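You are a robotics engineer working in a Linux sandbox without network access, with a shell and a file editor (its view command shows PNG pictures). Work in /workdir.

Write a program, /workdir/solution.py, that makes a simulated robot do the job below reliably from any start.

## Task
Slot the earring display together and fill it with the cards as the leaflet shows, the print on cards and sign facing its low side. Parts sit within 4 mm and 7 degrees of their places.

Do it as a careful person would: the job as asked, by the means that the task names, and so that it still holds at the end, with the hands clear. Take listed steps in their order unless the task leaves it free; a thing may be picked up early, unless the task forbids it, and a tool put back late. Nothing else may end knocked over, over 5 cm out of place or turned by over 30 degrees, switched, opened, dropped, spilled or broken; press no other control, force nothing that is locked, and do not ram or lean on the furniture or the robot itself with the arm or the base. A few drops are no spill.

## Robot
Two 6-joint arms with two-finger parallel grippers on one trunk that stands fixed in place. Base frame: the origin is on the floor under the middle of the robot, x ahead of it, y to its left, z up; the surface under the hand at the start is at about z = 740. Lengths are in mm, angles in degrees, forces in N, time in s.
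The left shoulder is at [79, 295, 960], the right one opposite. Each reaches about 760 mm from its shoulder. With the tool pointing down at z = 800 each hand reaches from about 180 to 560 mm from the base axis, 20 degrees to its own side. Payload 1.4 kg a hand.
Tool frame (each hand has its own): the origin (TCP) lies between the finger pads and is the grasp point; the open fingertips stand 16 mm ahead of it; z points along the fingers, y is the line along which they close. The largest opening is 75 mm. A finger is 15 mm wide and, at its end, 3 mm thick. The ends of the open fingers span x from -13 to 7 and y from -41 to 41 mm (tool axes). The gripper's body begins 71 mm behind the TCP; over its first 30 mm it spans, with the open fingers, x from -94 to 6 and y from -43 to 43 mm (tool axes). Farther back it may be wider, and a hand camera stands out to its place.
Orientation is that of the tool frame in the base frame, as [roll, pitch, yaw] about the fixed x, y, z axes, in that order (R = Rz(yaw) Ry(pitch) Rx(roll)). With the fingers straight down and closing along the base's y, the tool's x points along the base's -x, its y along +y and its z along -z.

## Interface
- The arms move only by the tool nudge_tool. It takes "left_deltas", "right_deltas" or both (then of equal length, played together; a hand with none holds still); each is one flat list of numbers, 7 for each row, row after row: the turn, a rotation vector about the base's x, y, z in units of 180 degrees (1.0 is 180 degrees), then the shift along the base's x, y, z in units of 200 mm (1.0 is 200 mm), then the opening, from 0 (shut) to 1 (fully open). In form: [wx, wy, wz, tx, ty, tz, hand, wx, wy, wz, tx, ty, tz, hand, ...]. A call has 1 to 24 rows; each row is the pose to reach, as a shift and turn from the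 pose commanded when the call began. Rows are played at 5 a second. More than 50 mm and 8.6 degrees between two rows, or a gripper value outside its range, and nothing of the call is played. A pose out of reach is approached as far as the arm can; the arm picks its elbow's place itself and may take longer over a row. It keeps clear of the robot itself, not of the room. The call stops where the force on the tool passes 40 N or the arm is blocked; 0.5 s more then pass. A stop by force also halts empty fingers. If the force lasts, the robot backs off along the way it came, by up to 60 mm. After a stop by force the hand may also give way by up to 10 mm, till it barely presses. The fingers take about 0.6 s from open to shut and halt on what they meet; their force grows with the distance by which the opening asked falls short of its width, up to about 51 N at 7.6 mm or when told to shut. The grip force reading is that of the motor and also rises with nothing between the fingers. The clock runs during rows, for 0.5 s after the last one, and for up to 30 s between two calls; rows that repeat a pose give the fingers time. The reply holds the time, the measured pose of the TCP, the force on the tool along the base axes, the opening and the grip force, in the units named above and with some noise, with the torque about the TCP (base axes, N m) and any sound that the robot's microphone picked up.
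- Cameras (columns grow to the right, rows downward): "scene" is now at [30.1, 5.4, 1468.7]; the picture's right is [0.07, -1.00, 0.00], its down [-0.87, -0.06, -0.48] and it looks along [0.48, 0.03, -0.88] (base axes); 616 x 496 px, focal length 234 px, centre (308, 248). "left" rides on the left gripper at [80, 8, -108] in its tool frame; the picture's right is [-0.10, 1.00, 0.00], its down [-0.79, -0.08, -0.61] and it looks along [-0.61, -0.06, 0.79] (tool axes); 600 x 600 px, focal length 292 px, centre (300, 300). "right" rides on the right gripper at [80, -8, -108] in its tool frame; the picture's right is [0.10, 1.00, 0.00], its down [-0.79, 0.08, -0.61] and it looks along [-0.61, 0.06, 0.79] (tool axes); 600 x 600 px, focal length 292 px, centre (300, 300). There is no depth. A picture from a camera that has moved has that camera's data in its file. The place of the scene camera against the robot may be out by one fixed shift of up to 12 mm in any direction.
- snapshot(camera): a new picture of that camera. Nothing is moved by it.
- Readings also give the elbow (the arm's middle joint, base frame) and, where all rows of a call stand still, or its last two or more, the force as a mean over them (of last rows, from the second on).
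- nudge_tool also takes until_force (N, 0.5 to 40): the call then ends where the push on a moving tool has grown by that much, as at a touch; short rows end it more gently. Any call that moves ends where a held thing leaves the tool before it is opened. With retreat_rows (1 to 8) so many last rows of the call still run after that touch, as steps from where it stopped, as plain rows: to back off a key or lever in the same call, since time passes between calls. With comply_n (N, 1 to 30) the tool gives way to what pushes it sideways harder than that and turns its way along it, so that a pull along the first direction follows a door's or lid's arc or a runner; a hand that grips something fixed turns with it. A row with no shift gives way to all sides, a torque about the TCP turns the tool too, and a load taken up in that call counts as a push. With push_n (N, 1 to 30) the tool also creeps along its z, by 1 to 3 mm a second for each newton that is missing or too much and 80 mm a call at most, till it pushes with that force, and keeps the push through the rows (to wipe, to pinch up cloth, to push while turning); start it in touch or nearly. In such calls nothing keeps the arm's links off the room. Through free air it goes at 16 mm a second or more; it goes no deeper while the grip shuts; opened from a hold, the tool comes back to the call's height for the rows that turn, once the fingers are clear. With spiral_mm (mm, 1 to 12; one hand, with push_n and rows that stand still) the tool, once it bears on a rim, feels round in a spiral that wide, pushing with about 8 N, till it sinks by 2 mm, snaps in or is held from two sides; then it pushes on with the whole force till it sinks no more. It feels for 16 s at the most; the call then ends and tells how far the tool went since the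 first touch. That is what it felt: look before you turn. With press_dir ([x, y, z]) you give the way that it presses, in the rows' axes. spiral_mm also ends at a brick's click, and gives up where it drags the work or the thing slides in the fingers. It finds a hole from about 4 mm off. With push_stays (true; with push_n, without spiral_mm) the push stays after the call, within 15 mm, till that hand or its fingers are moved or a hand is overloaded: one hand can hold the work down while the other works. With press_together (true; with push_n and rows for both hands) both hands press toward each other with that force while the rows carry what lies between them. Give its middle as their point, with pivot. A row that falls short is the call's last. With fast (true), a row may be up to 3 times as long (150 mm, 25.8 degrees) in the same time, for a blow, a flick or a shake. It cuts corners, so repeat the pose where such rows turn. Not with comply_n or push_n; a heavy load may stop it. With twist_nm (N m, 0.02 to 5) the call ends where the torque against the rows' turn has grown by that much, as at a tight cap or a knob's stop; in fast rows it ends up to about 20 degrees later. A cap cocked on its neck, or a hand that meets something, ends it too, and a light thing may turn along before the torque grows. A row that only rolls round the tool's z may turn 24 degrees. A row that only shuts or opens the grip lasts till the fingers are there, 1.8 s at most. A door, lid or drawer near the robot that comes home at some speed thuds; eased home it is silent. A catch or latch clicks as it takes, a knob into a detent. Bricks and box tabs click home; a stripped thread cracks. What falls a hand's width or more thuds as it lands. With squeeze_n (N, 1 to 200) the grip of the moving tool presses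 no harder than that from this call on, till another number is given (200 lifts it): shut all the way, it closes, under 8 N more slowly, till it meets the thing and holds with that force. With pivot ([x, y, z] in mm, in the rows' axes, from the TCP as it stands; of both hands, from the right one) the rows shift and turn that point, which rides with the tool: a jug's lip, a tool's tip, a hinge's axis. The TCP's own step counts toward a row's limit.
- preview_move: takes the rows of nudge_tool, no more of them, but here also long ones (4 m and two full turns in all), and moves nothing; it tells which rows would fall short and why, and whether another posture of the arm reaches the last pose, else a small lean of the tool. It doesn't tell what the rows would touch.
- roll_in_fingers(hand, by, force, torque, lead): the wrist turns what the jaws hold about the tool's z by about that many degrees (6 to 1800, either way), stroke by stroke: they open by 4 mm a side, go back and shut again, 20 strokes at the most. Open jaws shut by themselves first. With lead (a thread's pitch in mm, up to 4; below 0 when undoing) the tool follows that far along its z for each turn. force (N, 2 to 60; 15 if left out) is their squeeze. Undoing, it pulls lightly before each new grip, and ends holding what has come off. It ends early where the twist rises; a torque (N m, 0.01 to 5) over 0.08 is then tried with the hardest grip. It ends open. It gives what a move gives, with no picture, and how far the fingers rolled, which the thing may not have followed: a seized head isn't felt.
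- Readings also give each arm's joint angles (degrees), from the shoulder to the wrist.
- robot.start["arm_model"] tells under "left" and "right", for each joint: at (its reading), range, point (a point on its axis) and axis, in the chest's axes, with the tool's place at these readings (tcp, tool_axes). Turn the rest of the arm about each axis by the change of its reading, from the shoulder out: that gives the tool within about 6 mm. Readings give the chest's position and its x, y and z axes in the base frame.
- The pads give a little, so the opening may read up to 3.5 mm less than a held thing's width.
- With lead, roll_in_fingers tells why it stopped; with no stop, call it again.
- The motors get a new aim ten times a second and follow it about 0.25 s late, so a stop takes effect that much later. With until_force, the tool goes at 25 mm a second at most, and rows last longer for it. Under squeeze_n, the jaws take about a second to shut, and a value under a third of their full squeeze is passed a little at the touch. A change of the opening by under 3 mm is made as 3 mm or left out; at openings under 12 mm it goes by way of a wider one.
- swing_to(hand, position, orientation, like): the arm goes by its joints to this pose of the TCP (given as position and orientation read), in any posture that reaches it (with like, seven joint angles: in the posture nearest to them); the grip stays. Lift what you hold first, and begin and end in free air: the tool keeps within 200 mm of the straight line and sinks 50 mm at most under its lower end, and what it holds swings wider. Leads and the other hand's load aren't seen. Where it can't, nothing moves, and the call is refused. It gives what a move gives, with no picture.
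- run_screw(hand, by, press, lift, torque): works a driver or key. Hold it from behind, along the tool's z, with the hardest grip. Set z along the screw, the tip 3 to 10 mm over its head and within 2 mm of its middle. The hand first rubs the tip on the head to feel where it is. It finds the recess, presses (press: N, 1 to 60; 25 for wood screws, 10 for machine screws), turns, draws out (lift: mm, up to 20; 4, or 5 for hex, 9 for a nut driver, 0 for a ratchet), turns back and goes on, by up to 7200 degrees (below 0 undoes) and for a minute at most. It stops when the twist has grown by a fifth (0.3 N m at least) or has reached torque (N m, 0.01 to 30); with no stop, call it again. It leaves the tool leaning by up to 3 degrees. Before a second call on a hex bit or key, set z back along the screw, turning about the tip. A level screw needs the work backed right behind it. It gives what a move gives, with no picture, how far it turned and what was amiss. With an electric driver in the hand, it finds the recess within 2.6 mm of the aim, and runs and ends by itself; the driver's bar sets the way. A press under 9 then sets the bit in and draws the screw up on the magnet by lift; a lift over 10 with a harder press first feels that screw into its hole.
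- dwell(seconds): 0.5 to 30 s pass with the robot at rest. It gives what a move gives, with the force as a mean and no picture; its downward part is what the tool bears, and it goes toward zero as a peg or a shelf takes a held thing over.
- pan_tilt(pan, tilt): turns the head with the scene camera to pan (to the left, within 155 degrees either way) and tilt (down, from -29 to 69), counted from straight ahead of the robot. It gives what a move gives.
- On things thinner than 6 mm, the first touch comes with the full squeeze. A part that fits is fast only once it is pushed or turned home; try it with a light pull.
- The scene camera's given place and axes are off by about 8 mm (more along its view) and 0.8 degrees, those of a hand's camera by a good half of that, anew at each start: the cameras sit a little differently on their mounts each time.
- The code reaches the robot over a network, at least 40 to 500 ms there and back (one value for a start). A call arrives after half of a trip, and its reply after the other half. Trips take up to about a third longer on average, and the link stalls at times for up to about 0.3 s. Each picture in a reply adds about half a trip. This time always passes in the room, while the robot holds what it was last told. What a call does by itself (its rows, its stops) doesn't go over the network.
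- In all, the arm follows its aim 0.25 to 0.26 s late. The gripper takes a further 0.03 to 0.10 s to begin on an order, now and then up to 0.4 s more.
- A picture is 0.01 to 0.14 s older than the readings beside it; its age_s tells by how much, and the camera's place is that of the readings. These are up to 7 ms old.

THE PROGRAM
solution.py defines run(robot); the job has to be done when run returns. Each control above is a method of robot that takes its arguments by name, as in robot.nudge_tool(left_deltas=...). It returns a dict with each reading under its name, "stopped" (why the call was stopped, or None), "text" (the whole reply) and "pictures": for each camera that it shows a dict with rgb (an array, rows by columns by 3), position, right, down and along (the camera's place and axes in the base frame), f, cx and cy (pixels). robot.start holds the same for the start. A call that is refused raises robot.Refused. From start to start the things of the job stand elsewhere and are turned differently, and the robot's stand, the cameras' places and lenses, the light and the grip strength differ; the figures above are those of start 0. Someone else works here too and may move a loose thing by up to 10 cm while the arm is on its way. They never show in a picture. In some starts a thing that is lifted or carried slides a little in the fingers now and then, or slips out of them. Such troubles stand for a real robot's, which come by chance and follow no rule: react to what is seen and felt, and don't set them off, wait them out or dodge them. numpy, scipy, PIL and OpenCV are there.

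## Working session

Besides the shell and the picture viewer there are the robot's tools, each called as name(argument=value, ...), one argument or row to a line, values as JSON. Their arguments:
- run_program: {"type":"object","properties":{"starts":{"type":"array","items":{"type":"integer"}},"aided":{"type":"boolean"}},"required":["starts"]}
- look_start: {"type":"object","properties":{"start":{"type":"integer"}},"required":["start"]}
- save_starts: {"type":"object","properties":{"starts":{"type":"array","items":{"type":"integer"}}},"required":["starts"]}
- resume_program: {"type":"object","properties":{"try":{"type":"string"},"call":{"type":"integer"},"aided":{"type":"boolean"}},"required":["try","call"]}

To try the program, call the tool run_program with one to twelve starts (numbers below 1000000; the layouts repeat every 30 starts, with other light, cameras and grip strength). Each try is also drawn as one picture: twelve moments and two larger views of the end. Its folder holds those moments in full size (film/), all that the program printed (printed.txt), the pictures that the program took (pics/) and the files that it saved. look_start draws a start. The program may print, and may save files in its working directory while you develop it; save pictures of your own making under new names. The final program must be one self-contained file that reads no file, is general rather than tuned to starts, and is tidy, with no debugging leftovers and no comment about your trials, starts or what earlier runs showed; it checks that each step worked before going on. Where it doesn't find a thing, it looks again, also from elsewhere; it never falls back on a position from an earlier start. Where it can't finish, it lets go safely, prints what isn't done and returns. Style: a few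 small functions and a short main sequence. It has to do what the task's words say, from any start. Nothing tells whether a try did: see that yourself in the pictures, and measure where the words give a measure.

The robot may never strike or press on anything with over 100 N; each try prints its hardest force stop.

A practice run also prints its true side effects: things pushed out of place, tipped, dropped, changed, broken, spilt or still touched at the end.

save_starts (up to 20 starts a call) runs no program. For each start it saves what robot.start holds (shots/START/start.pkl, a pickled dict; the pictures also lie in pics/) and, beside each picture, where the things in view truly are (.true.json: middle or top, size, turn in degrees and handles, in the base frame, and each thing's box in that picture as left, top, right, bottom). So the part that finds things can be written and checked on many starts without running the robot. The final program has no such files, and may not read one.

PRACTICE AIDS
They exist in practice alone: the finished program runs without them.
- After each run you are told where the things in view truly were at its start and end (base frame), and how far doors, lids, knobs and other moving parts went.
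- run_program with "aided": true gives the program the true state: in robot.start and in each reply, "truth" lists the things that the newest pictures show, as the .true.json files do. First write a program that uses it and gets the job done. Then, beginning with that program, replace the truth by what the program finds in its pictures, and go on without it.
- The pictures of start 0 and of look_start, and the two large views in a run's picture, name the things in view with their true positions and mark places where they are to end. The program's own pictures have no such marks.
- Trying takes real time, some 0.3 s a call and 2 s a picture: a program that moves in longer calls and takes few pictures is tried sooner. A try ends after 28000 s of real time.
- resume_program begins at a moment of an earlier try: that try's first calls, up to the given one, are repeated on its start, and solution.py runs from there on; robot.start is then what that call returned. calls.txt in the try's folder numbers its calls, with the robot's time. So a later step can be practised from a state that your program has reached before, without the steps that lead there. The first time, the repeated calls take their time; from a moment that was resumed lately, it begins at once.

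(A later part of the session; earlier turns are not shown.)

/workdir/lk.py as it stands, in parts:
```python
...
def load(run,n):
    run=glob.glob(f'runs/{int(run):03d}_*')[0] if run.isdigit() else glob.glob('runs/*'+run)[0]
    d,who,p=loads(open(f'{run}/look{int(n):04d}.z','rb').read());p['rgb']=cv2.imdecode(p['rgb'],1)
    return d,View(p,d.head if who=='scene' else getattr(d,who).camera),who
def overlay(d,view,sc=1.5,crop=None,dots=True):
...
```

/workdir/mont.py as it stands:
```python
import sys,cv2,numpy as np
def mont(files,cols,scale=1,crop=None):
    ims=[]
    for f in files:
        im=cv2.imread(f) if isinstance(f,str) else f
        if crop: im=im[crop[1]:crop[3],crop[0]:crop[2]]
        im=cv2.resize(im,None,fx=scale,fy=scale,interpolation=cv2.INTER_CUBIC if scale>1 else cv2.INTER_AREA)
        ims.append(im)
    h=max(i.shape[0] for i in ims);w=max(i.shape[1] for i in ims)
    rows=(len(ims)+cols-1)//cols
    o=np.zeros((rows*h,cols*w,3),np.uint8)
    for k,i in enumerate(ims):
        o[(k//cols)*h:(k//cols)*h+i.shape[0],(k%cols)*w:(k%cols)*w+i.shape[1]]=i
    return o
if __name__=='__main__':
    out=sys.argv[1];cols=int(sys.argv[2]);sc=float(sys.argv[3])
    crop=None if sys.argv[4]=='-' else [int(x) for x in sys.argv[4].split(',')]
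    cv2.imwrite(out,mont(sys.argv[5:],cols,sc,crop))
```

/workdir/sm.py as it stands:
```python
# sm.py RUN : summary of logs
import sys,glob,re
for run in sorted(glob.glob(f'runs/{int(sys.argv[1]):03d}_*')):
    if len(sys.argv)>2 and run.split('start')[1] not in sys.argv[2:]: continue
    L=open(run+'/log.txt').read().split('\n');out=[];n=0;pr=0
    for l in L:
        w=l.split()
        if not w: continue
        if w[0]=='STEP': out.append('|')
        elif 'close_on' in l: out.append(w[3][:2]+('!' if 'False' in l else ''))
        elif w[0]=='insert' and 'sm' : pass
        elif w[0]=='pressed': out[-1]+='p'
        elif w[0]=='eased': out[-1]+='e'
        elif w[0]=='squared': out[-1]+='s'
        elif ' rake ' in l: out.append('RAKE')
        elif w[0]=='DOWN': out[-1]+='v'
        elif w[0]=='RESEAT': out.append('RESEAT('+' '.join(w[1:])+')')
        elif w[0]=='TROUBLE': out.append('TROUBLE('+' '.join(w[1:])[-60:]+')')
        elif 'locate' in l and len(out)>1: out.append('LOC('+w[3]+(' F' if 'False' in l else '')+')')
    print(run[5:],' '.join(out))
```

run_program(
  starts=[43,37,32,53,36,46,54,31,35,39,40,41],
)

```text
start 43: the program ran to its end; ended at 1843 s after 778 calls; force stops 0; side effects: none; picture: runs/027_start43/film.png
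truly, at the start (base frame, mm): display base middle [397.0, -9.0, 751.0], turned -22.0 degrees; stepped side middle [403.0, -247.0, 834.0], turned -81.0 degrees; stepped side middle [412.0, -298.0, 834.0], turned -81.0 degrees; slotted rail middle [396.0, 424.0, 749.0], turned -175.0 degrees; slotted rail middle [171.0, -57.0, 749.0], turned -89.0 degrees; slotted rail middle [232.0, 271.0, 749.0], turned 94.0 degrees; green earring card middle [368.0, 235.0, 775.0], turned -88.0 degrees; green earring card middle [307.0, 298.0, 775.0], turned -88.0 degrees; green earring card middle [428.0, 171.0, 775.0], turned -88.0 degrees; yellow earring card middle [312.0, 166.0, 775.0], turned -88.0 degrees; yellow earring card middle [423.0, 303.0, 775.0], turned -88.0 degrees; yellow earring card middle [365.0, 301.0, 775.0], turned -88.0 degrees; red earring card middle [426.0, 237.0, 775.0], turned -88.0 degrees; red earring card middle [370.0, 169.0, 775.0], turned -88.0 degrees; red earring card middle [310.0, 232.0, 775.0], turned -88.0 degrees; blue sign middle [395.0, -195.0, 768.0], turned -171.0 degrees
truly, at the end (base frame, mm): display base middle [380.0, -32.0, 751.0], turned -89.0 degrees; stepped side middle [378.0, 68.0, 836.0], turned -89.0 degrees; stepped side middle [382.0, -131.0, 836.0], turned -89.0 degrees; slotted rail middle [416.0, -31.0, 841.0], turned 91.0 degrees; slotted rail middle [328.0, -33.0, 781.0], turned -89.0 degrees; slotted rail middle [372.0, -32.0, 811.0], turned 91.0 degrees; green earring card middle [327.0, 29.0, 809.0], turned -89.0 degrees; green earring card middle [324.0, -33.0, 809.0], turned -89.0 degrees; green earring card middle [325.0, -94.0, 809.0], turned -89.0 degrees; yellow earring card middle [371.0, -94.0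, 839.0], turned -89.0 degrees; yellow earring card middle [367.0, 30.0, 839.0], turned -89.0 degrees; yellow earring card middle [369.0, -31.0, 839.0], turned -89.0 degrees; red earring card middle [411.0, 31.0, 869.0], turned -89.0 degrees; red earring card middle [413.0, -94.0, 869.0], turned -89.0 degrees; red earring card middle [412.0, -31.0, 869.0], turned -89.0 degrees; blue sign middle [442.0, -29.0, 932.0], turned -89.0 degrees
done 9 t 1843 real 2388

start 37: the program ran to its end; ended at 2388 s after 1034 calls; force stops 0; side effects: none; picture: runs/027_start37/film.png
truly, at the start (base frame, mm): display base middle [465.0, -55.0, 751.0], turned -67.0 degrees; stepped side middle [391.0, -315.0, 834.0], turned -85.0 degrees; stepped side middle [395.0, -367.0, 834.0], turned -85.0 degrees; slotted rail middle [348.0, 231.0, 749.0], turned 91.0 degrees; slotted rail middle [301.0, -72.0, 749.0], turned -80.0 degrees; slotted rail middle [690.0, 229.0, 749.0], turned 72.0 degrees; green earring card middle [501.0, 237.0, 775.0], turned -92.0 degrees; green earring card middle [446.0, 305.0, 775.0], turned -92.0 degrees; green earring card middle [557.0, 169.0, 775.0], turned -92.0 degrees; yellow earring card middle [441.0, 173.0, 775.0], turned -92.0 degrees; yellow earring card middle [562.0, 301.0, 775.0], turned -92.0 degrees; yellow earring card middle [504.0, 303.0, 775.0], turned -92.0 degrees; red earring card middle [559.0, 235.0, 775.0], turned -92.0 degrees; red earring card middle [499.0, 171.0, 775.0], turned -92.0 degrees; red earring card middle [443.0, 239.0, 775.0], turned -92.0 degrees; blue sign middle [386.0, -263.0, 768.0], turned -175.0 degrees
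truly, at the end (base frame, mm): display base middle [404.0, -66.0, 751.0], turned -89.0 degrees; stepped side middle [402.0, 32.0, 836.0], turned -89.0 degrees; stepped side middle [407.0, -166.0, 836.0], turned -89.0 degrees; slotted rail middle [440.0, -66.0, 842.0], turned 91.0 degrees; slotted rail middle [396.0, -67.0, 811.0], turned -89.0 degrees; slotted rail middle [352.0, -67.0, 781.0], turned -89.0 degrees; green earring card middle [350.0, -129.0, 809.0], turned -89.0 degrees; green earring card middle [348.0, -67.0, 809.0], turned -89.0 degrees; green earring card middle [351.0, -5.0, 809.0], turned -89.0 degrees; yellow earring card middle [397.0, -129.0, 840.0], turned -89.0 degrees; yellow earring card middle [392.0, -67.0, 839.0], turned -89.0 degrees; yellow earring card middle [391.0, -5.0, 839.0], turned -89.0 degrees; red earring card middle [437.0, -129.0, 869.0], turned -89.0 degrees; red earring card middle [435.0, -4.0, 870.0], turned -89.0 degrees; red earring card middle [438.0, -66.0, 870.0], turned -89.0 degrees; blue sign middle [466.0, -66.0, 932.0], turned -89.0 degrees
done 9 t 2387 real 2997

start 32: the program ran to its end; ended at 2196 s after 1074 calls; force stops 0; side effects: none; picture: runs/027_start32/film.png
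truly, at the start (base frame, mm): display base middle [553.0, 50.0, 751.0], turned -107.0 degrees; stepped side middle [584.0, -238.0, 834.0], turned -93.0 degrees; stepped side middle [581.0, -289.0, 834.0], turned -93.0 degrees; slotted rail middle [620.0, 407.0, 749.0], turned 82.0 degrees; slotted rail middle [352.0, 3.0, 749.0], turned -88.0 degrees; slotted rail middle [398.0, 160.0, 749.0], turned -90.0 degrees; green earring card middle [497.0, 326.0, 775.0], turned -89.0 degrees; green earring card middle [438.0, 391.0, 775.0], turned -89.0 degrees; green earring card middle [556.0, 260.0, 775.0], turned -89.0 degrees; yellow earring card middle [440.0, 259.0, 775.0], turned -89.0 degrees; yellow earring card middle [554.0, 392.0, 775.0], turned -89.0 degrees; yellow earring card middle [496.0, 392.0, 775.0], turned -89.0 degrees; red earring card middle [555.0, 326.0, 775.0], turned -89.0 degrees; red earring card middle [498.0, 260.0, 775.0], turned -89.0 degrees; red earring card middle [439.0, 325.0, 775.0], turned -89.0 degrees; blue sign middle [586.0, -186.0, 768.0], turned 177.0 degrees
truly, at the end (base frame, mm): display base middle [405.0, 7.0, 751.0], turned -97.0 degrees; stepped side middle [417.0, 106.0, 836.0], turned -97.0 degrees; stepped side middle [394.0, -91.0, 836.0], turned -97.0 degrees; slotted rail middle [354.0, 13.0, 782.0], turned -97.0 degrees; slotted rail middle [441.0, 3.0, 842.0], turned 83.0 degrees; slotted rail middle [397.0, 8.0, 812.0], turned 83.0 degrees; green earring card middle [354.0, 14.0, 810.0], turned -97.0 degrees; green earring card middle [362.0, 75.0, 810.0], turned -97.0 degrees; green earring card middle [347.0, -48.0, 810.0], turned -97.0 degrees; yellow earring card middle [387.0, -53.0, 839.0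], turned -97.0 degrees; yellow earring card middle [401.0, 70.0, 840.0], turned -97.0 degrees; yellow earring card middle [393.0, 9.0, 840.0], turned -97.0 degrees; red earring card middle [448.0, 64.0, 870.0], turned -97.0 degrees; red earring card middle [429.0, -58.0, 869.0], turned -97.0 degrees; red earring card middle [437.0, 3.0, 869.0], turned -97.0 degrees; blue sign middle [467.0, 0.0, 932.0], turned -97.0 degrees
done 9 t 2195 real 2910

start 53: the program ran to its end; ended at 1288 s after 612 calls; force stops 0; side effects: none; picture: runs/027_start53/film.png
truly, at the start (base frame, mm): display base middle [403.0, -81.0, 751.0], turned -177.0 degrees; stepped side middle [433.0, -387.0, 834.0], turned -91.0 degrees; stepped side middle [433.0, -438.0, 834.0], turned -91.0 degrees; slotted rail middle [198.0, 162.0, 749.0], turned -91.0 degrees; slotted rail middle [185.0, -142.0, 749.0], turned 80.0 degrees; slotted rail middle [246.0, 221.0, 749.0], turned 91.0 degrees; green earring card middle [383.0, 196.0, 775.0], turned -94.0 degrees; green earring card middle [330.0, 266.0, 775.0], turned -94.0 degrees; green earring card middle [436.0, 126.0, 775.0], turned -94.0 degrees; yellow earring card middle [320.0, 135.0, 775.0], turned -94.0 degrees; yellow earring card middle [446.0, 258.0, 775.0], turned -94.0 degrees; yellow earring card middle [388.0, 262.0, 775.0], turned -94.0 degrees; red earring card middle [441.0, 192.0, 775.0], turned -94.0 degrees; red earring card middle [378.0, 131.0, 775.0], turned -94.0 degrees; red earring card middle [325.0, 201.0, 775.0], turned -94.0 degrees; blue sign middle [434.0, -335.0, 768.0], turned 179.0 degrees
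truly, at the end (base frame, mm): display base middle [399.0, -84.0, 751.0], turned -96.0 degrees; stepped side middle [410.0, 14.0, 836.0], turned -96.0 degrees; slotted rail middle [391.0, -84.0, 811.0], turned -96.0 degrees; slotted rail middle [347.0, -79.0, 781.0], turned -96.0 degrees; green earring card middle [380.0, 196.0, 775.0], turned -95.0 degrees; green earring card middle [327.0, 266.0, 775.0], turned -95.0 degrees; green earring card middle [269.0, 17.0, 743.0], turned -108.0 degrees; yellow earring card middle [393.0, -22.0, 839.0], turned -96.0 degrees; red earring card middle [437.0, -27.0, 869.0], turned -96.0 degrees; card holder middle [384.0, 196.0, 748.0], turned -95.0 degrees; brown card box right front ear middle [246.0, 529.0, 741.0], turned to 0.0 degrees (shut 90.0, open 0.0); giftbox middle [245.0, 435.0, 748.0], turned -83.0 degrees; giftbox middle [330.0, 435.0, 748.0], turned -99.0 degrees; brown card box right side middle [338.0, 529.0, 741.0], turned to 0.0 degrees (shut 90.0, open 0.0); brown card box inner wall middle [201.0, 650.0, 741.0], turned to 0.0 degrees (shut 90.0, open 0.0); brown card box wall top middle [224.0, 650.0, 741.0], turned to -0.0 degrees (shut 90.0, open 0.0)
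truly, parts that move: brown card box right front ear turns from 90 (shut) to 0 (open) degrees: 0 at the start, 0 to 0 on the way, 0 at the end; brown card box right side turns from 90 (shut) to 0 (open) degrees: 0 at the start, 0 to 0 on the way, 0 at the end; brown card box inner wall turns from 90 (shut) to 0 (open) degrees: 0 at the start, 0 to 0 on the way, 0 at the end; brown card box wall top turns from 90 (shut) to 0 (open) degrees: -0 at the start, -0 to -0 on the way, -0 at the end
FAILED in 6 the green cards KeyError(<<run_path>.Thing object at 0x7f77837a6eb0>)

start 36: the program ran to its end; ended at 1752 s after 987 calls; force stops 0; side effects: none; picture: runs/027_start36/film.png
truly, at the start (base frame, mm): display base middle [565.0, -168.0, 751.0], turned -115.0 degrees; stepped side middle [477.0, -440.0, 834.0], turned -83.0 degrees; stepped side middle [484.0, -491.0, 834.0], turned -83.0 degrees; slotted rail middle [333.0, 77.0, 749.0], turned 91.0 degrees; slotted rail middle [338.0, -200.0, 749.0], turned -84.0 degrees; slotted rail middle [393.0, -21.0, 749.0], turned -89.0 degrees; green earring card middle [528.0, 145.0, 775.0], turned -101.0 degrees; green earring card middle [484.0, 221.0, 775.0], turned -101.0 degrees; green earring card middle [571.0, 69.0, 775.0], turned -101.0 degrees; yellow earring card middle [458.0, 92.0, 775.0], turned -101.0 degrees; yellow earring card middle [598.0, 198.0, 775.0], turned -101.0 degrees; yellow earring card middle [541.0, 210.0, 775.0], turned -101.0 degrees; red earring card middle [584.0, 133.0, 775.0], turned -101.0 degrees; red earring card middle [515.0, 80.0, 775.0], turned -101.0 degrees; red earring card middle [471.0, 156.0, 775.0], turned -101.0 degrees; blue sign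 middle [471.0, -388.0, 768.0], turned -173.0 degrees
truly, at the end (base frame, mm): display base middle [428.0, -151.0, 751.0], turned -92.0 degrees; stepped side middle [431.0, -53.0, 836.0], turned -92.0 degrees; stepped side middle [424.0, -250.0, 836.0], turned -92.0 degrees; slotted rail middle [464.0, -153.0, 841.0], turned 88.0 degrees; slotted rail middle [420.0, -151.0, 811.0], turned -92.0 degrees; slotted rail middle [376.0, -149.0, 781.0], turned -92.0 degrees; green earring card middle [373.0, -148.0, 809.0], turned -92.0 degrees; green earring card middle [371.0, -210.0, 809.0], turned -92.0 degrees; green earring card middle [376.0, -86.0, 809.0], turned -92.0 degrees; yellow earring card middle [413.0, -213.0, 839.0], turned -92.0 degrees; yellow earring card middle [418.0, -89.0, 839.0], turned -92.0 degrees; yellow earring card middle [415.0, -150.0, 839.0], turned -92.0 degrees; red earring card middle [466.0, -91.0, 869.0], turned -92.0 degrees; red earring card middle [463.0, -153.0, 869.0], turned -92.0 degrees; red earring card middle [457.0, -215.0, 869.0], turned -92.0 degrees; blue sign middle [489.0, -152.0, 932.0], turned -92.0 degrees
done 9 t 1751 real 2343

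start 46: the program ran to its end; ended at 1357 s after 745 calls; force stops 0; side effects: none; picture: runs/027_start46/film.png
truly, at the start (base frame, mm): display base middle [510.0, -66.0, 751.0], turned -83.0 degrees; stepped side middle [554.0, -296.0, 834.0], turned -89.0 degrees; stepped side middle [555.0, -348.0, 834.0], turned -89.0 degrees; slotted rail middle [301.0, 203.0, 749.0], turned -85.0 degrees; slotted rail middle [274.0, -43.0, 749.0], turned -83.0 degrees; slotted rail middle [348.0, 72.0, 749.0], turned -89.0 degrees; green earring card middle [542.0, 209.0, 775.0], turned -114.0 degrees; green earring card middle [517.0, 293.0, 775.0], turned -114.0 degrees; green earring card middle [568.0, 125.0, 775.0], turned -114.0 degrees; yellow earring card middle [462.0, 172.0, 775.0], turned -114.0 degrees; yellow earring card middle [622.0, 245.0, 775.0], turned -114.0 degrees; yellow earring card middle [569.0, 269.0, 775.0], turned -114.0 degrees; red earring card middle [595.0, 185.0, 775.0], turned -114.0 degrees; red earring card middle [515.0, 148.0, 775.0], turned -114.0 degrees; red earring card middle [489.0, 233.0, 775.0], turned -114.0 degrees; blue sign middle [553.0, -244.0, 768.0], turned -179.0 degrees
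truly, at the end (base frame, mm): display base middle [365.0, -77.0, 751.0], turned -82.0 degrees; stepped side middle [351.0, 23.0, 836.0], turned -82.0 degrees; stepped side middle [378.0, -176.0, 836.0], turned -82.0 degrees; slotted rail middle [313.0, -83.0, 781.0], turned -83.0 degrees; slotted rail middle [400.0, -71.0, 841.0], turned -83.0 degrees; slotted rail middle [357.0, -77.0, 812.0], turned -82.0 degrees; green earring card middle [317.0, -145.0, 809.0], turned -83.0 degrees; green earring card middle [301.0, -22.0, 809.0], turned -83.0 degrees; green earring card middle [309.0, -83.0, 809.0], turned -83.0 degrees; yellow earring card middle [361.0, -139.0, 840.0], turned -82.0 degrees; yellow earring card middle [352.0, -77.0, 839.0], turned -82.0 degrees; yellow earring card middle [344.0, -16.0, 839.0], turned -82.0 degrees; red earring card middle [396.0, -71.0, 869.0], turned -83.0 degrees; red earring card middle [404.0, -133.0, 869.0], turned -83.0 degrees; red earring card middle [388.0, -10.0, 869.0], turned -83.0 degrees; blue sign middle [426.0, -68.0, 932.0], turned -82.0 degrees
done 9 t 1357 real 1913

start 54: the program ran to its end; ended at 342 s after 69 calls; force stops 0; side effects: none; picture: runs/027_start54/film.png
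truly, at the start (base frame, mm): display base middle [469.0, 56.0, 751.0], turned -89.0 degrees; stepped side middle [459.0, -227.0, 834.0], turned -79.0 degrees; stepped side middle [468.0, -278.0, 834.0], turned -79.0 degrees; slotted rail middle [292.0, 311.0, 749.0], turned -90.0 degrees; slotted rail middle [588.0, 20.0, 749.0], turned 91.0 degrees; slotted rail middle [348.0, 151.0, 749.0], turned -92.0 degrees; green earring card middle [532.0, 319.0, 775.0], turned -82.0 degrees; green earring card middle [465.0, 376.0, 775.0], turned -82.0 degrees; green earring card middle [598.0, 261.0, 775.0], turned -82.0 degrees; yellow earring card middle [483.0, 245.0, 775.0], turned -82.0 degrees; yellow earring card middle [580.0, 392.0, 775.0], turned -82.0 degrees; yellow earring card middle [523.0, 384.0, 775.0], turned -82.0 degrees; red earring card middle [589.0, 326.0, 775.0], turned -82.0 degrees; red earring card middle [541.0, 253.0, 775.0], turned -82.0 degrees; red earring card middle [474.0, 311.0, 775.0], turned -82.0 degrees; blue sign middle [449.0, -175.0, 768.0], turned -169.0 degrees
truly, at the end (base frame, mm): display base middle [469.0, 56.0, 751.0], turned -89.0 degrees; stepped side middle [459.0, -227.0, 834.0], turned -79.0 degrees; stepped side middle [468.0, -278.0, 834.0], turned -79.0 degrees; slotted rail middle [292.0, 311.0, 749.0], turned -90.0 degrees; slotted rail middle [565.0, 20.0, 749.0], turned 93.0 degrees; slotted rail middle [384.0, 329.0, 749.0], turned 89.0 degrees; green earring card middle [532.0, 319.0, 775.0], turned -82.0 degrees; green earring card middle [465.0, 376.0, 775.0], turned -82.0 degrees; green earring card middle [598.0, 261.0, 775.0], turned -82.0 degrees; yellow earring card middle [483.0, 245.0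, 775.0], turned -82.0 degrees; yellow earring card middle [580.0, 392.0, 775.0], turned -82.0 degrees; yellow earring card middle [523.0, 384.0, 775.0], turned -82.0 degrees; red earring card middle [589.0, 326.0, 775.0], turned -82.0 degrees; red earring card middle [541.0, 253.0, 775.0], turned -82.0 degrees; red earring card middle [474.0, 311.0, 775.0], turned -82.0 degrees; blue sign middle [449.0, -175.0, 768.0], turned -169.0 degrees
FAILED in 1 the base Trouble('there is no room to put a rail aside')

start 31: the program ran to its end; ended at 1828 s after 951 calls; force stops 0; side effects: none; picture: runs/027_start31/film.png
truly, at the start (base frame, mm): display base middle [543.0, -88.0, 751.0], turned -94.0 degrees; stepped side middle [436.0, -307.0, 834.0], turned -88.0 degrees; stepped side middle [438.0, -359.0, 834.0], turned -88.0 degrees; slotted rail middle [316.0, 239.0, 749.0], turned -105.0 degrees; slotted rail middle [282.0, -67.0, 749.0], turned -100.0 degrees; slotted rail middle [380.0, -58.0, 749.0], turned 112.0 degrees; green earring card middle [469.0, 202.0, 775.0], turned -92.0 degrees; green earring card middle [413.0, 269.0, 775.0], turned -92.0 degrees; green earring card middle [525.0, 134.0, 775.0], turned -92.0 degrees; yellow earring card middle [409.0, 138.0, 775.0], turned -92.0 degrees; yellow earring card middle [529.0, 266.0, 775.0], turned -92.0 degrees; yellow earring card middle [471.0, 268.0, 775.0], turned -92.0 degrees; red earring card middle [527.0, 200.0, 775.0], turned -92.0 degrees; red earring card middle [467.0, 136.0, 775.0], turned -92.0 degrees; red earring card middle [411.0, 204.0, 775.0], turned -92.0 degrees; blue sign middle [434.0, -256.0, 768.0], turned -178.0 degrees
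truly, at the end (base frame, mm): display base middle [419.0, -95.0, 751.0], turned -96.0 degrees; stepped side middle [429.0, 2.0, 836.0], turned -96.0 degrees; stepped side middle [409.0, -197.0, 836.0], turned -96.0 degrees; slotted rail middle [411.0, -95.0, 811.0], turned -96.0 degrees; slotted rail middle [368.0, -90.0, 781.0], turned -96.0 degrees; slotted rail middle [455.0, -102.0, 841.0], turned 84.0 degrees; green earring card middle [364.0, -89.0, 809.0], turned -96.0 degrees; green earring card middle [357.0, -151.0, 809.0], turned -96.0 degrees; green earring card middle [372.0, -27.0, 809.0], turned -96.0 degrees; yellow earring card middle [405.0, -156.0, 840.0], turned -96.0 degrees; yellow earring card middle [418.0, -33.0, 839.0], turned -96.0 degrees; yellow earring card middle [412.0, -95.0, 839.0], turned -96.0 degrees; red earring card middle [452.0, -102.0, 869.0], turned -96.0 degrees; red earring card middle [457.0, -40.0, 869.0], turned -96.0 degrees; red earring card middle [444.0, -163.0, 869.0], turned -96.0 degrees; blue sign middle [481.0, -101.0, 932.0], turned -96.0 degrees
done 9 t 1827 real 2442

start 35: the program ran to its end; ended at 1355 s after 757 calls; force stops 0; side effects: none; picture: runs/027_start35/film.png
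truly, at the start (base frame, mm): display base middle [461.0, -118.0, 751.0], turned 100.0 degrees; stepped side middle [390.0, -340.0, 834.0], turned -90.0 degrees; stepped side middle [390.0, -392.0, 834.0], turned -90.0 degrees; slotted rail middle [241.0, 178.0, 749.0], turned 86.0 degrees; slotted rail middle [301.0, -109.0, 749.0], turned -88.0 degrees; slotted rail middle [295.0, 272.0, 749.0], turned 94.0 degrees; green earring card middle [441.0, 136.0, 775.0], turned -88.0 degrees; green earring card middle [380.0, 200.0, 775.0], turned -88.0 degrees; green earring card middle [501.0, 72.0, 775.0], turned -88.0 degrees; yellow earring card middle [385.0, 68.0, 775.0], turned -88.0 degrees; yellow earring card middle [496.0, 204.0, 775.0], turned -88.0 degrees; yellow earring card middle [438.0, 202.0, 775.0], turned -88.0 degrees; red earring card middle [499.0, 138.0, 775.0], turned -88.0 degrees; red earring card middle [443.0, 70.0, 775.0], turned -88.0 degrees; red earring card middle [383.0, 134.0, 775.0], turned -88.0 degrees; blue sign middle [391.0, -288.0, 768.0], turned 180.0 degrees
truly, at the end (base frame, mm): display base middle [327.0, -139.0, 751.0], turned 93.0 degrees; stepped side middle [322.0, -39.0, 836.0], turned -87.0 degrees; stepped side middle [331.0, -237.0, 836.0], turned -87.0 degrees; slotted rail middle [275.0, -141.0, 781.0], turned 93.0 degrees; slotted rail middle [362.0, -137.0, 841.0], turned -87.0 degrees; slotted rail middle [319.0, -139.0, 811.0], turned -87.0 degrees; green earring card middle [269.0, -79.0, 809.0], turned -87.0 degrees; green earring card middle [274.0, -202.0, 809.0], turned -87.0 degrees; green earring card middle [274.0, -140.0, 809.0], turned -87.0 degrees; yellow earring card middle [316.0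, -138.0, 839.0], turned -87.0 degrees; yellow earring card middle [315.0, -76.0, 839.0], turned -87.0 degrees; yellow earring card middle [317.0, -201.0, 839.0], turned -87.0 degrees; red earring card middle [355.0, -75.0, 869.0], turned -87.0 degrees; red earring card middle [365.0, -198.0, 869.0], turned -87.0 degrees; red earring card middle [358.0, -137.0, 869.0], turned -87.0 degrees; blue sign middle [389.0, -134.0, 932.0], turned -87.0 degrees
done 9 t 1355 real 1969

start 39: the program ran to its end; ended at 1660 s after 956 calls; force stops 0; side effects: none; picture: runs/027_start39/film.png
truly, at the start (base frame, mm): display base middle [484.0, -21.0, 751.0], turned 9.0 degrees; stepped side middle [447.0, -218.0, 834.0], turned -94.0 degrees; stepped side middle [443.0, -269.0, 834.0], turned -94.0 degrees; slotted rail middle [244.0, 274.0, 749.0], turned -96.0 degrees; slotted rail middle [282.0, -131.0, 749.0], turned 99.0 degrees; slotted rail middle [323.0, 190.0, 749.0], turned -91.0 degrees; green earring card middle [431.0, 267.0, 775.0], turned -86.0 degrees; green earring card middle [369.0, 328.0, 775.0], turned -86.0 degrees; green earring card middle [494.0, 205.0, 775.0], turned -86.0 degrees; yellow earring card middle [378.0, 197.0, 775.0], turned -86.0 degrees; yellow earring card middle [484.0, 337.0, 775.0], turned -86.0 degrees; yellow earring card middle [426.0, 332.0, 775.0], turned -86.0 degrees; red earring card middle [489.0, 271.0, 775.0], turned -86.0 degrees; red earring card middle [436.0, 201.0, 775.0], turned -86.0 degrees; red earring card middle [373.0, 262.0, 775.0], turned -86.0 degrees; blue sign middle [451.0, -166.0, 768.0], turned 176.0 degrees
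truly, at the end (base frame, mm): display base middle [398.0, -8.0, 751.0], turned 84.0 degrees; stepped side middle [408.0, 92.0, 836.0], turned -96.0 degrees; stepped side middle [388.0, -105.0, 836.0], turned -96.0 degrees; slotted rail middle [346.0, -2.0, 781.0], turned 84.0 degrees; slotted rail middle [390.0, -6.0, 811.0], turned 84.0 degrees; slotted rail middle [433.0, -10.0, 842.0], turned -96.0 degrees; green earring card middle [348.0, 61.0, 809.0], turned -96.0 degrees; green earring card middle [337.0, -63.0, 809.0], turned -96.0 degrees; green earring card middle [346.0, -3.0, 809.0], turned -96.0 degrees; yellow earring card middle [381.0, -67.0, 839.0], turned -96.0 degrees; yellow earring card middle [392.0, 55.0, 839.0], turned -96.0 degrees; yellow earring card middle [387.0, -6.0, 839.0], turned -96.0 degrees; red earring card middle [436.0, 52.0, 869.0], turned -96.0 degrees; red earring card middle [423.0, -71.0, 870.0], turned -96.0 degrees; red earring card middle [429.0, -9.0, 869.0], turned -96.0 degrees; blue sign middle [460.0, -12.0, 932.0], turned -96.0 degrees
done 9 t 1660 real 2339

start 40: the program ran to its end; ended at 1879 s after 847 calls; force stops 0; side effects: none; picture: runs/027_start40/film.png
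truly, at the start (base frame, mm): display base middle [473.0, -74.0, 751.0], turned 163.0 degrees; stepped side middle [409.0, -331.0, 834.0], turned -95.0 degrees; stepped side middle [404.0, -383.0, 834.0], turned -95.0 degrees; slotted rail middle [246.0, 110.0, 749.0], turned -97.0 degrees; slotted rail middle [237.0, -176.0, 749.0], turned -94.0 degrees; slotted rail middle [302.0, 99.0, 749.0], turned -94.0 degrees; green earring card middle [452.0, 186.0, 775.0], turned -99.0 degrees; green earring card middle [405.0, 260.0, 775.0], turned -99.0 degrees; green earring card middle [499.0, 112.0, 775.0], turned -99.0 degrees; yellow earring card middle [384.0, 130.0, 775.0], turned -99.0 degrees; yellow earring card middle [520.0, 242.0, 775.0], turned -99.0 degrees; yellow earring card middle [462.0, 251.0, 775.0], turned -99.0 degrees; red earring card middle [509.0, 177.0, 775.0], turned -99.0 degrees; red earring card middle [442.0, 121.0, 775.0], turned -99.0 degrees; red earring card middle [395.0, 195.0, 775.0], turned -99.0 degrees; blue sign middle [413.0, -279.0, 768.0], turned 175.0 degrees
truly, at the end (base frame, mm): display base middle [429.0, -85.0, 751.0], turned 87.0 degrees; stepped side middle [435.0, 14.0, 836.0], turned -93.0 degrees; stepped side middle [424.0, -183.0, 836.0], turned -93.0 degrees; slotted rail middle [421.0, -84.0, 811.0], turned -93.0 degrees; slotted rail middle [465.0, -87.0, 841.0], turned 87.0 degrees; slotted rail middle [378.0, -82.0, 781.0], turned -93.0 degrees; green earring card middle [377.0, -20.0, 809.0], turned -93.0 degrees; green earring card middle [372.0, -143.0, 809.0], turned -93.0 degrees; green earring card middle [374.0, -82.0, 809.0], turned -93.0 degrees; yellow earring card middle [414.0,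 -145.0, 839.0], turned -93.0 degrees; yellow earring card middle [423.0, -22.0, 839.0], turned -93.0 degrees; yellow earring card middle [422.0, -84.0, 840.0], turned -93.0 degrees; red earring card middle [469.0, -25.0, 869.0], turned -93.0 degrees; red earring card middle [463.0, -87.0, 869.0], turned -93.0 degrees; red earring card middle [462.0, -148.0, 869.0], turned -93.0 degrees; blue sign middle [491.0, -86.0, 932.0], turned -93.0 degrees
done 9 t 1879 real 2467

start 41: the program ran to its end; ended at 475 s after 207 calls; force stops 0; side effects: none; picture: runs/027_start41/film.png
truly, at the start (base frame, mm): display base middle [470.0, -16.0, 751.0], turned 7.0 degrees; stepped side middle [411.0, -255.0, 834.0], turned -107.0 degrees; stepped side middle [395.0, -305.0, 834.0], turned -107.0 degrees; slotted rail middle [223.0, 224.0, 749.0], turned -94.0 degrees; slotted rail middle [220.0, -34.0, 749.0], turned -94.0 degrees; slotted rail middle [275.0, 132.0, 749.0], turned 94.0 degrees; green earring card middle [474.0, 217.0, 775.0], turned -107.0 degrees; green earring card middle [438.0, 298.0, 775.0], turned -107.0 degrees; green earring card middle [510.0, 137.0, 775.0], turned -107.0 degrees; yellow earring card middle [399.0, 171.0, 775.0], turned -107.0 degrees; yellow earring card middle [548.0, 264.0, 775.0], turned -107.0 degrees; yellow earring card middle [493.0, 281.0, 775.0], turned -107.0 degrees; red earring card middle [529.0, 200.0, 775.0], turned -107.0 degrees; red earring card middle [454.0, 154.0, 775.0], turned -107.0 degrees; red earring card middle [418.0, 234.0, 775.0], turned -107.0 degrees; blue sign middle [426.0, -205.0, 768.0], turned 163.0 degrees
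truly, at the end (base frame, mm): display base middle [319.0, -16.0, 751.0], turned -86.0 degrees; stepped side middle [312.0, 84.0, 836.0], turned -86.0 degrees; stepped side middle [396.0, -300.0, 834.0], turned -107.0 degrees; slotted rail middle [237.0, 258.0, 749.0], turned -95.0 degrees; slotted rail middle [525.0, 369.0, 749.0], turned -19.0 degrees; slotted rail middle [304.0, 310.0, 749.0], turned -87.0 degrees; green earring card middle [474.0, 217.0, 775.0], turned -107.0 degrees; green earring card middle [438.0, 298.0, 775.0], turned -107.0 degrees; green earring card middle [510.0, 137.0, 775.0], turned -107.0 degrees; yellow earring card middle [399.0, 171.0, 775.0], turned -107.0 degrees; yellow earring card middle [548.0, 264.0, 775.0], turned -107.0 degrees; yellow earring card middle [493.0, 281.0, 775.0], turned -107.0 degrees; red earring card middle [529.0, 200.0, 775.0], turned -107.0 degrees; red earring card middle [454.0, 154.0, 775.0], turned -107.0 degrees; red earring card middle [418.0, 234.0, 775.0], turned -107.0 degrees; blue sign middle [426.0, -205.0, 768.0], turned 163.0 degrees
FAILED in 2 the sides KeyError(<<run_path>.Thing object at 0x7fc3e9d77950>)
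```

```bash
cd /workdir; python3 sm.py 27 | cut -c1-520; for s in 41 53; do grep -B4 "STOPPED" runs/027_start$s/log.txt | cut -c1-150;  grep -A8 "STOPPED" runs/027_start$s/log.txt | grep "position"; done
```

```text
027_start31 | | ra ba | sivp sivp | ravps raveep RESEAT(rail [-0.5 0.2 1.8 1.1 1.1 0.1]) ravp RESEAT(rail [-0.2 0.2 2.6 0.1 -1.4 -0.1]) ravp RESEAT(rail [0.0 0.3 2.3 4.2 0.8 -0.1]) ravp ravp RESEAT(rail [-0.6 0.1 1.2 -0.1 0.6 -0.3]) ravepeeepss | RESEAT(rail [-0.1 0.3 2.0 0.4 -0.9 0.2]) ravp RESEAT(rail [-0.2 -0.2 2.0 -0.5 -1.0 -0.1]) ravp revep RESEAT(rail [-0.4 0.0 2.0 -0.6 -0.9 -0.2]) ravp revp revp reveeep | yeveep yevp yevep | grvp grvp grvp | sivp |
027_start32 | | ra ra TROUBLE(ng left the tool; the commanded pose is now the measured one) LOC(rail) ra ba | sivp sivp | raveps ravp ravp RESEAT(rail [-1.0 -0.0 1.7 0.1 0.9 -0.0]) raveep RESEAT(rail [-0.1 -0.0 2.8 0.0 1.5 -0.1]) ravp RESEAT(rail [-0.3 0.1 4.6 -1.1 -2.5 0.1]) ravp | revp RESEAT(rail [-0.7 -0.1 1.6 0.1 1.1 -0.1]) raveeepss RESEAT(rail [0.0 -0.0 2.1 -0.4 1.1 -0.2]) ravp RESEAT(rail [-0.2 0.0 3.7 -0.9 -2.0 -0.1]) ravp RESEAT(rail [-0.7 0.2 1.8 0.1 1.1 -0.1]) ravepsss RESEAT(rail [0.3 -0.0 2.3 -0.5 1.3
027_start35 | | ra ba | sivp sivp | ravpsss raveep ravp | revp revp revp | yevep yevep yevep LOC(base F) RESEAT(rail [-0.7 0.5 1.2 -0.1 0.6 -0.1]) ravp | grvpvep grvp grvep | sivp |
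027_start36 | | ra ra ra ba | sivp sivp | ravpsss ravp ravep RESEAT(rail [0.1 -0.0 1.4 0.6 0.8 -0.0]) ravp RESEAT(rail [0.2 0.1 2.1 0.0 -0.8 0.1]) ravp | gr reveeep RESEAT(rail [-0.2 0.0 1.9 -0.5 -1.0 -0.1]) ravp RESEAT(rail [-0.1 -0.0 1.5 -0.5 -0.6 0.0]) ravp re! revp re! revp | yevp yeveeeep RESEAT(rail [-0.1 -0.1 2.8 -0.8 -1.4 0.1]) LOC(base F) LOC(base) ra! RESEAT(rail [-0.1 -0.1 2.8 -1.1 -1.6 0.1]) ravp yeveep | grvp grvep gr grvp | sivp |
027_start37 | | ra ba | sivp sivp | raveep ravp raveeeeveeep RESEAT(rail [-0.2 0.0 1.4 -0.2 0.9 0.1]) ravp RESEAT(rail [-0.1 0.4 2.1 2.5 -1.2 0.1]) ravp | gr re! reveeep RESEAT(rail [-0.0 -0.0 1.6 0.5 -1.0 -0.1]) ravp revp RESEAT(rail [-0.1 -0.2 1.6 -1.8 -0.7 0.1]) ravp re! re! re! revep re! revep | ye! yevep yeveeep yevep | grveep gr! grvp grvp | sivp |
027_start39 | | ra ra ba | sivep sivp | ravpepssss ravep RESEAT(rail [0.1 0.2 1.6 -0.4 0.7 0.1]) ravp ravp RESEAT(rail [0.1 0.2 0.4 -0.0 -1.0 -0.1]) rass | RESEAT(rail [-0.0 -0.0 3.2 -0.1 1.8 0.1]) ravp RESEAT(rail [0.8 0.3 1.6 1.2 -1.1 0.0]) ravpss RESEAT(rail [0.5 0.0 3.5 -0.5 2.1 0.0]) ravp RESEAT(rail [0.8 0.2 2.1 0.4 -1.3 -0.2]) ravepp RESEAT(rail [-0.1 0.1 2.0 0.3 1.1 -0.1]) ravp revp revp reveep | yevp yevp yevp | grvepep grvp grveep | sivp |
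027_start40 | | ra ba ba | sivp sivep | LOC(rail F) LOC(rail) ra! ravepss ravep raveep RESEAT(rail [-0.1 0.2 1.5 0.0 0.8 0.1]) ravpsssss RESEAT(rail [-0.3 0.0 1.8 -0.4 0.9 -0.3]) ravep | revep RESEAT(rail [-0.1 -0.0 1.3 -0.3 -0.7 -0.0]) ravp revp revp | yevp yevp yevp | grvp grvep grvp | sivp |
027_start41 | | ra ra ra ba ba | sivp si TROUBLE(ng left the tool; the commanded pose is now the measured one) an 12
027_start43 | | TROUBLE(the left arm fell short) LOC(rail F) LOC(rail F) LOC(rail F) LOC(rail F) LOC(rail) TROUBLE(the right arm fell short) LOC(rail F) LOC(rail F) LOC(rail F) LOC(rail F) LOC(rail) TROUBLE(the right arm fell short) LOC(rail F) LOC(rail F) LOC(rail F) LOC(rail F) LOC(rail) TROUBLE(the right arm fell short) LOC(rail) ba | siveep sivp | ravp ravp ravep | revp revp revp | yeveep yevp yevp | grvp grvep grvp | sivp |
027_start46 | | ra ra ba | sivp sivp | ravpsssss ravp ravp | gr revp revep revp | yevpp yevp yevep | grvp grvp gr grvp | sivp |
027_start53 | | RAKE ra ba | sivp sivp | ravps ravep RESEAT(rail [0.2 -0.2 1.0 0.1 0.8 0.1]) ravpss ra TROUBLE(ng left the tool; the commanded pose is now the measured one) LOC(rail) ra TROUBLE(ng left the tool; the commanded pose is now the measured one) LOC(rail) ravp | revep revp revep | yevp yevp yevp | gr TROUBLE(ng left the tool; the commanded pose is now the measured one) an 12
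027_start54 | | RAKE ra TROUBLE(there is no room to put a rail aside) TROUBLE(there is no room to put a rail aside) TROUBLE(there is no room to put a rail aside) TROUBLE(there is no room to put a rail aside) TROUBLE(there is no room to put a rail aside) TROUBLE(there is no room to put a rail aside)
 191 t439 look right stand82 side50 sign77
 193 t442 look right stand80 side53 sign81
 194 t444 hover right n1 [0.5 -0.0 1.1 -0.1 0.0 0.2]
 196 t447 close_on side True w5.5 off[1.7 0.0 -0.2 0.0 -0.6 0.0]
   STOPPED 197 stopped in row 11 (right hand): the held thing left the tool; the commanded pose is now the measured one t: 449.8
left_position: [420.9, 168.1, 878.6]
 295 t672 look right stand78 rail83 sign66
 297 t674 look right stand80 rail82 sign69
 298 t676 hover right n1 [-0.6 -0.3 0.0 0.2 0.0 -0.4]
 300 t679 close_on rail True w17.3 off[-0.6 -0.0 -0.5 0.0 -0.1 -0.0]
   STOPPED 301 stopped in row 13 (right hand): the held thing left the tool; the commanded pose is now the measured one t: 682.4
--
 310 t712 look right stand80 rail83 sign69
 312 t714 look right stand82 rail82 sign72
 314 t718 hover right n2 [0.3 -0.5 -0.2 -0.0 0.0 0.1]
 316 t721 close_on rail True w17.3 off[0.9 0.0 -0.3 -0.0 -0.0 -0.0]
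   STOPPED 318 stopped in row 5 (right hand): the held thing left the tool; the commanded pose is now the measured one t: 726.3
--
 595 t1238 look left base84 holder81
 597 t1242 hover left n2 [-1.0 -0.5 0.4 -0.2 0.5 0.0]
 599 t1244 close_on green card True w0.8 off[0.2 0.0 -0.5 0.0 -0.3 0.0]
 602 t1256 go right n2 q[-55, -8, 98, 72, 0, 0]
   STOPPED 603 stopped in row 24 (left hand): the held thing left the tool; the commanded pose is now the measured one t: 1261.6
left_position: [440.5, -55.7, 885.8]
left_position: [206.7, 509.3, 1039.4]
left_position: [262.9, 20.4, 889.9]
```

```bash
cd /workdir && grep -v " look " runs/027_start43/log.txt | sed -n '/STEP 1/,/STEP 2/p' | grep -v "locate rail False" | cut -c1-210 | head -24; echo; grep -v " look " runs/027_start54/log.txt | sed -n '/STEP 1/,$p' | cut -c1-150 | head -16
```

```text
STEP 1 the base call 40 t 127.3 real 147 cpu 19
 40 t127 raking ease13.0 [395.8 430.4 5.5] None
 40 t127 raking ease12.5 [230.7 274.8 93.9] None
 40 t127 raking ease-9.0 [167.4 -6.8 91.3] left [0.0 -1.5 28.2] tilt32 flip0 lean-55 n6 merit15.9 cost8.1 cpu25
 43 t166 go left n1 q[-46, 46, 93, 68, -53, 46]
   TEXT 45 ["left hand out of reach, approached as far as the arm can: row 7 (row 7: the arm would meet the robot's body; short by 8.0 mm and 0.0 degrees)"]
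  TROUBLE the left arm fell short
  RECOVER 45 None
   TEXT 46 []
 48 t181 go left n1 q[55, -8, 98, 72, 0, 0] err[1.3 -1.7 1.5 -0.5 -1.4 0.8] bias[-0.3 0.0 -0.5 0.1 0.3 -0.0]
 58 t202 go left n1 q[-22, 18, 117, 37, -38, 59]
 59 t202 locate rail True [168.5 -51.6 91.4]
 59 t202 raking ease13.0 [394.7 430.6 5.5] None
 59 t202 raking ease12.4 [230.2 276.0 94.1] None
 59 t202 raking ease-9.0 [168.5 -51.6 91.4] right [0.0 -1.5 28.2] tilt-0 flip1 lean55 n6 merit16.9 cost7.1 cpu23
 62 t238 go left n1 q[55, -8, 98, 72, 0, 0]
 64 t250 go right n2 q[47, 53, 83, 88, 36, -59]
   TEXT 66 ["right hand out of reach, approached as far as the arm can: row 6 (row 6: the arm would meet the robot's body; short by 6.0 mm and 0.0 degrees)"]
  TROUBLE the right arm fell short
  RECOVER 66 None
   TEXT 67 []
 69 t265 go right n2 q[-55, -8, 98, 72, 0, 0] err[-0.7 -1.5 1.4 0.3 1.4 -0.6] bias[0.1 -0.1 -0.3 0.4 -0.3 0.2]
 79 t287 go left n1 q[-35, 13, 113, 66, -38, 108] err[-1.1 0.4 0.1 -0.8 0.8 -1.4] bias[-0.0 -0.1 -0.6 0.3 0.2 0.4]
 80 t287 locate rail True [168.1 -51.5 91.5]

STEP 1 the base call 31 t 98.1 real 101 cpu 13
 31 t98 raking ease13.0 [349.0 151.5 87.8] None
 31 t98 raking ease13.0 [292.8 311.6 89.6] None
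 31 t98 raking ease1.0 [589.2 19.8 91.0] left [0.0 -12.1 21.2] tilt-21 flip1 lean20 n2 merit3.5 cost3.6 cpu4
 34 t116 go left n2 q[-29, 67, 50, 36, -8, 62]
 39 t123 rake -> [575.8 19.6 93.2] wanted [578.1 19.6 91.0]
 39 t123 raking ease0.9 [575.8 19.6 93.2] None
 39 t123 choose_path [376.4 18.8 -89.6] n9 rails1 cpu51
 39 t123 raking ease13.0 [349.5 151.5 87.8] None
 39 t123 plan rail left [0.0 0.0 20.0] tilt-0 flip1 lean0
 41 t160 go left n2 q[-34, 28, 115, 37, 0, 58]
 45 t166 hover left n1 [-0.6 0.9 -0.5 0.1 0.1 -0.1]
 47 t168 close_on rail True w17.1 off[0.4 0.0 -0.7 -0.0 -0.0 -0.0]
 50 t181 go left n3 q[14, 25, 119, 36, 0, -75]
 53 t186 hover left n1 [0.7 0.4 0.0 0.1 -0.1 -0.2]
 58 t191 raking ease-9.0 [566.6 20.0 93.7] None cpu3
```

```bash
cd /workdir && grep -h -B3 "close_on.*False" runs/027_start3[67]/log.txt | grep -v " look " | cut -c1-130 | head -40; grep -h -B7 "locate base False" runs/027_start3[56]/log.txt | cut -c1-170
```

```text
 516 t938 hover right n5 [-0.8 0.9 3.3 0.1 0.2 -0.0]
 521 t944 close_on red card False w14.0
--
 571 t1028 hover right n2 [0.0 0.7 -0.8 0.0 -0.1 -0.1]
 576 t1034 close_on red card False w14.0
--
 711 t1255 locate base False [426.1 -147.3 -92.7]
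 713 t1265 go right n2 q[-55, -8, 98, 72, 0, 0]
 715 t1266 locate base True [427.2 -145.2 -92.8]
 715 t1266 close_on rail False w31.6 cpu3
--
 404 t981 hover left n2 [1.0 0.7 1.4 0.1 -0.1 -0.1]
 409 t991 close_on red card False w14.0
--
 558 t1325 hover left n1 [-0.4 1.0 0.6 0.1 0.0 0.0]
 563 t1335 close_on red card False w14.0
--
 569 t1345 hover left n1 [-0.1 0.9 0.6 0.2 0.2 -0.1]
 574 t1354 close_on red card False w14.0
--
 583 t1372 hover left n4 [-0.2 0.6 0.4 0.2 -0.0 -0.0]
 588 t1381 close_on red card False w14.0
--
 637 t1488 hover left n1 [0.5 0.7 0.0 0.0 -0.1 0.1]
 642 t1498 close_on red card False w14.0
--
 695 t1617 hover left n1 [-1.0 0.4 1.5 0.2 0.1 0.0]
 700 t1626 close_on yellow card False w14.0
--
 888 t2037 hover left n1 [0.8 0.9 0.4 -0.1 0.2 -0.2]
 893 t2046 close_on green card False w14.0
   pressed [-0.0 -0.0 -5.0] -> [-0.7 -0.3 -0.2] [-0.7 -0.3 -0.4] r-0.2 
 529 t962 look right stand79 holder91 rail77 rail81 side62 side58 sign67 red85 red83 red78 yell68 yell86 yell80
 529 t962 look left base73 stand70 rail61 rail77 side50 rail61 sign77 red59 yell64 red85 red68 yell53 yell74
  STATE LEAN-0.2 side h0.6 x-0.5 r0.5; side h-0.2 x-0.0 r-0.9; rail h0.3 x-0.1 r-0.1; rail h0.4 x-0.3 r0.5; rail h2.5 x-0.8 r-0.2; yell h-0.2 x-0.6 r1.1;
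 531 t970 go left n2 q[-36, 35, 95, 65, -68, 77]
 533 t970 look left rail69 rail62 rail65 side43 side58 red65 yell60 yell35 red61 yell54 red67
 533 t970 look right stand78 holder91 rail79 rail79 side60 side56 sign69 red84 red83 red88 yell74 yell81 yell76
 534 t970 locate base False [325.5 -140.2 -87.4]
--
 703 t1231 look right holder77 base74 side55 rail59 rail66 rail68 yell70 red85 red83 yell76
  RESEAT rail [-0.1 -0.1 2.8 -0.8 -1.4 0.1]
 703 t1231 plan rail right [60.0 0.0 20.0] tilt0 flip0 lean0
 706 t1244 go left n2 q[55, -8, 98, 72, 0, 0]
 708 t1253 go right n3 q[10, 16, 119, 45, 0, 103]
 709 t1253 look right base62 stand84 rail77 side43 rail73 rail78 sign66 yell76 red80 red87
 711 t1255 look right base34 stand84 rail79 side37 rail81 rail80 sign82 yell77 red82
 711 t1255 locate base False [426.1 -147.3 -92.7]
```

```bash
cd /workdir && for s in 37 36 31 46 40; do grep -h "close_on.*card True" runs/027_start$s/log.txt | sed 's/.*True w\([0-9.]*\).*/\1/' | tr '\n' ' '; echo; done; ls runs/027_start53/look06* runs/027_start41/look02*; python3 - <<'E'
import sys,glob
from lk import *
ims=[]
for run,p,h in (('027_start53',(269,17,743.),45),('027_start41',(396,-300,790.),120)):
  for f in sorted(glob.glob(f'runs/{run}/look*.z'))[-2:]:
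    d,v,who=load(run,int(f[-6:-2]));h2=h if who!='scene' else h//3
    ims.append(overlay(d,v,200/h2,(np.array(p),h2),False))
cv2.imwrite('v/a.png',mont(ims,4))
E
```

```text
0.6 0.6 0.6 0.6 0.6 0.6 0.6 0.6 0.7 0.6 0.7 
0.5 0.7 0.7 0.7 0.7 0.7 0.7 0.7 0.7 0.7 0.7 
0.5 0.5 0.5 0.5 0.5 0.5 0.5 0.5 0.5 0.5 
0.6 0.7 0.6 0.7 0.8 0.6 0.6 0.7 0.7 0.8 0.7 
0.7 0.7 0.7 0.7 0.7 0.7 0.7 0.7 0.7 
runs/027_start41/look0203.z
runs/027_start41/look0207.z
runs/027_start53/look0607.z
runs/027_start53/look0612.z
```

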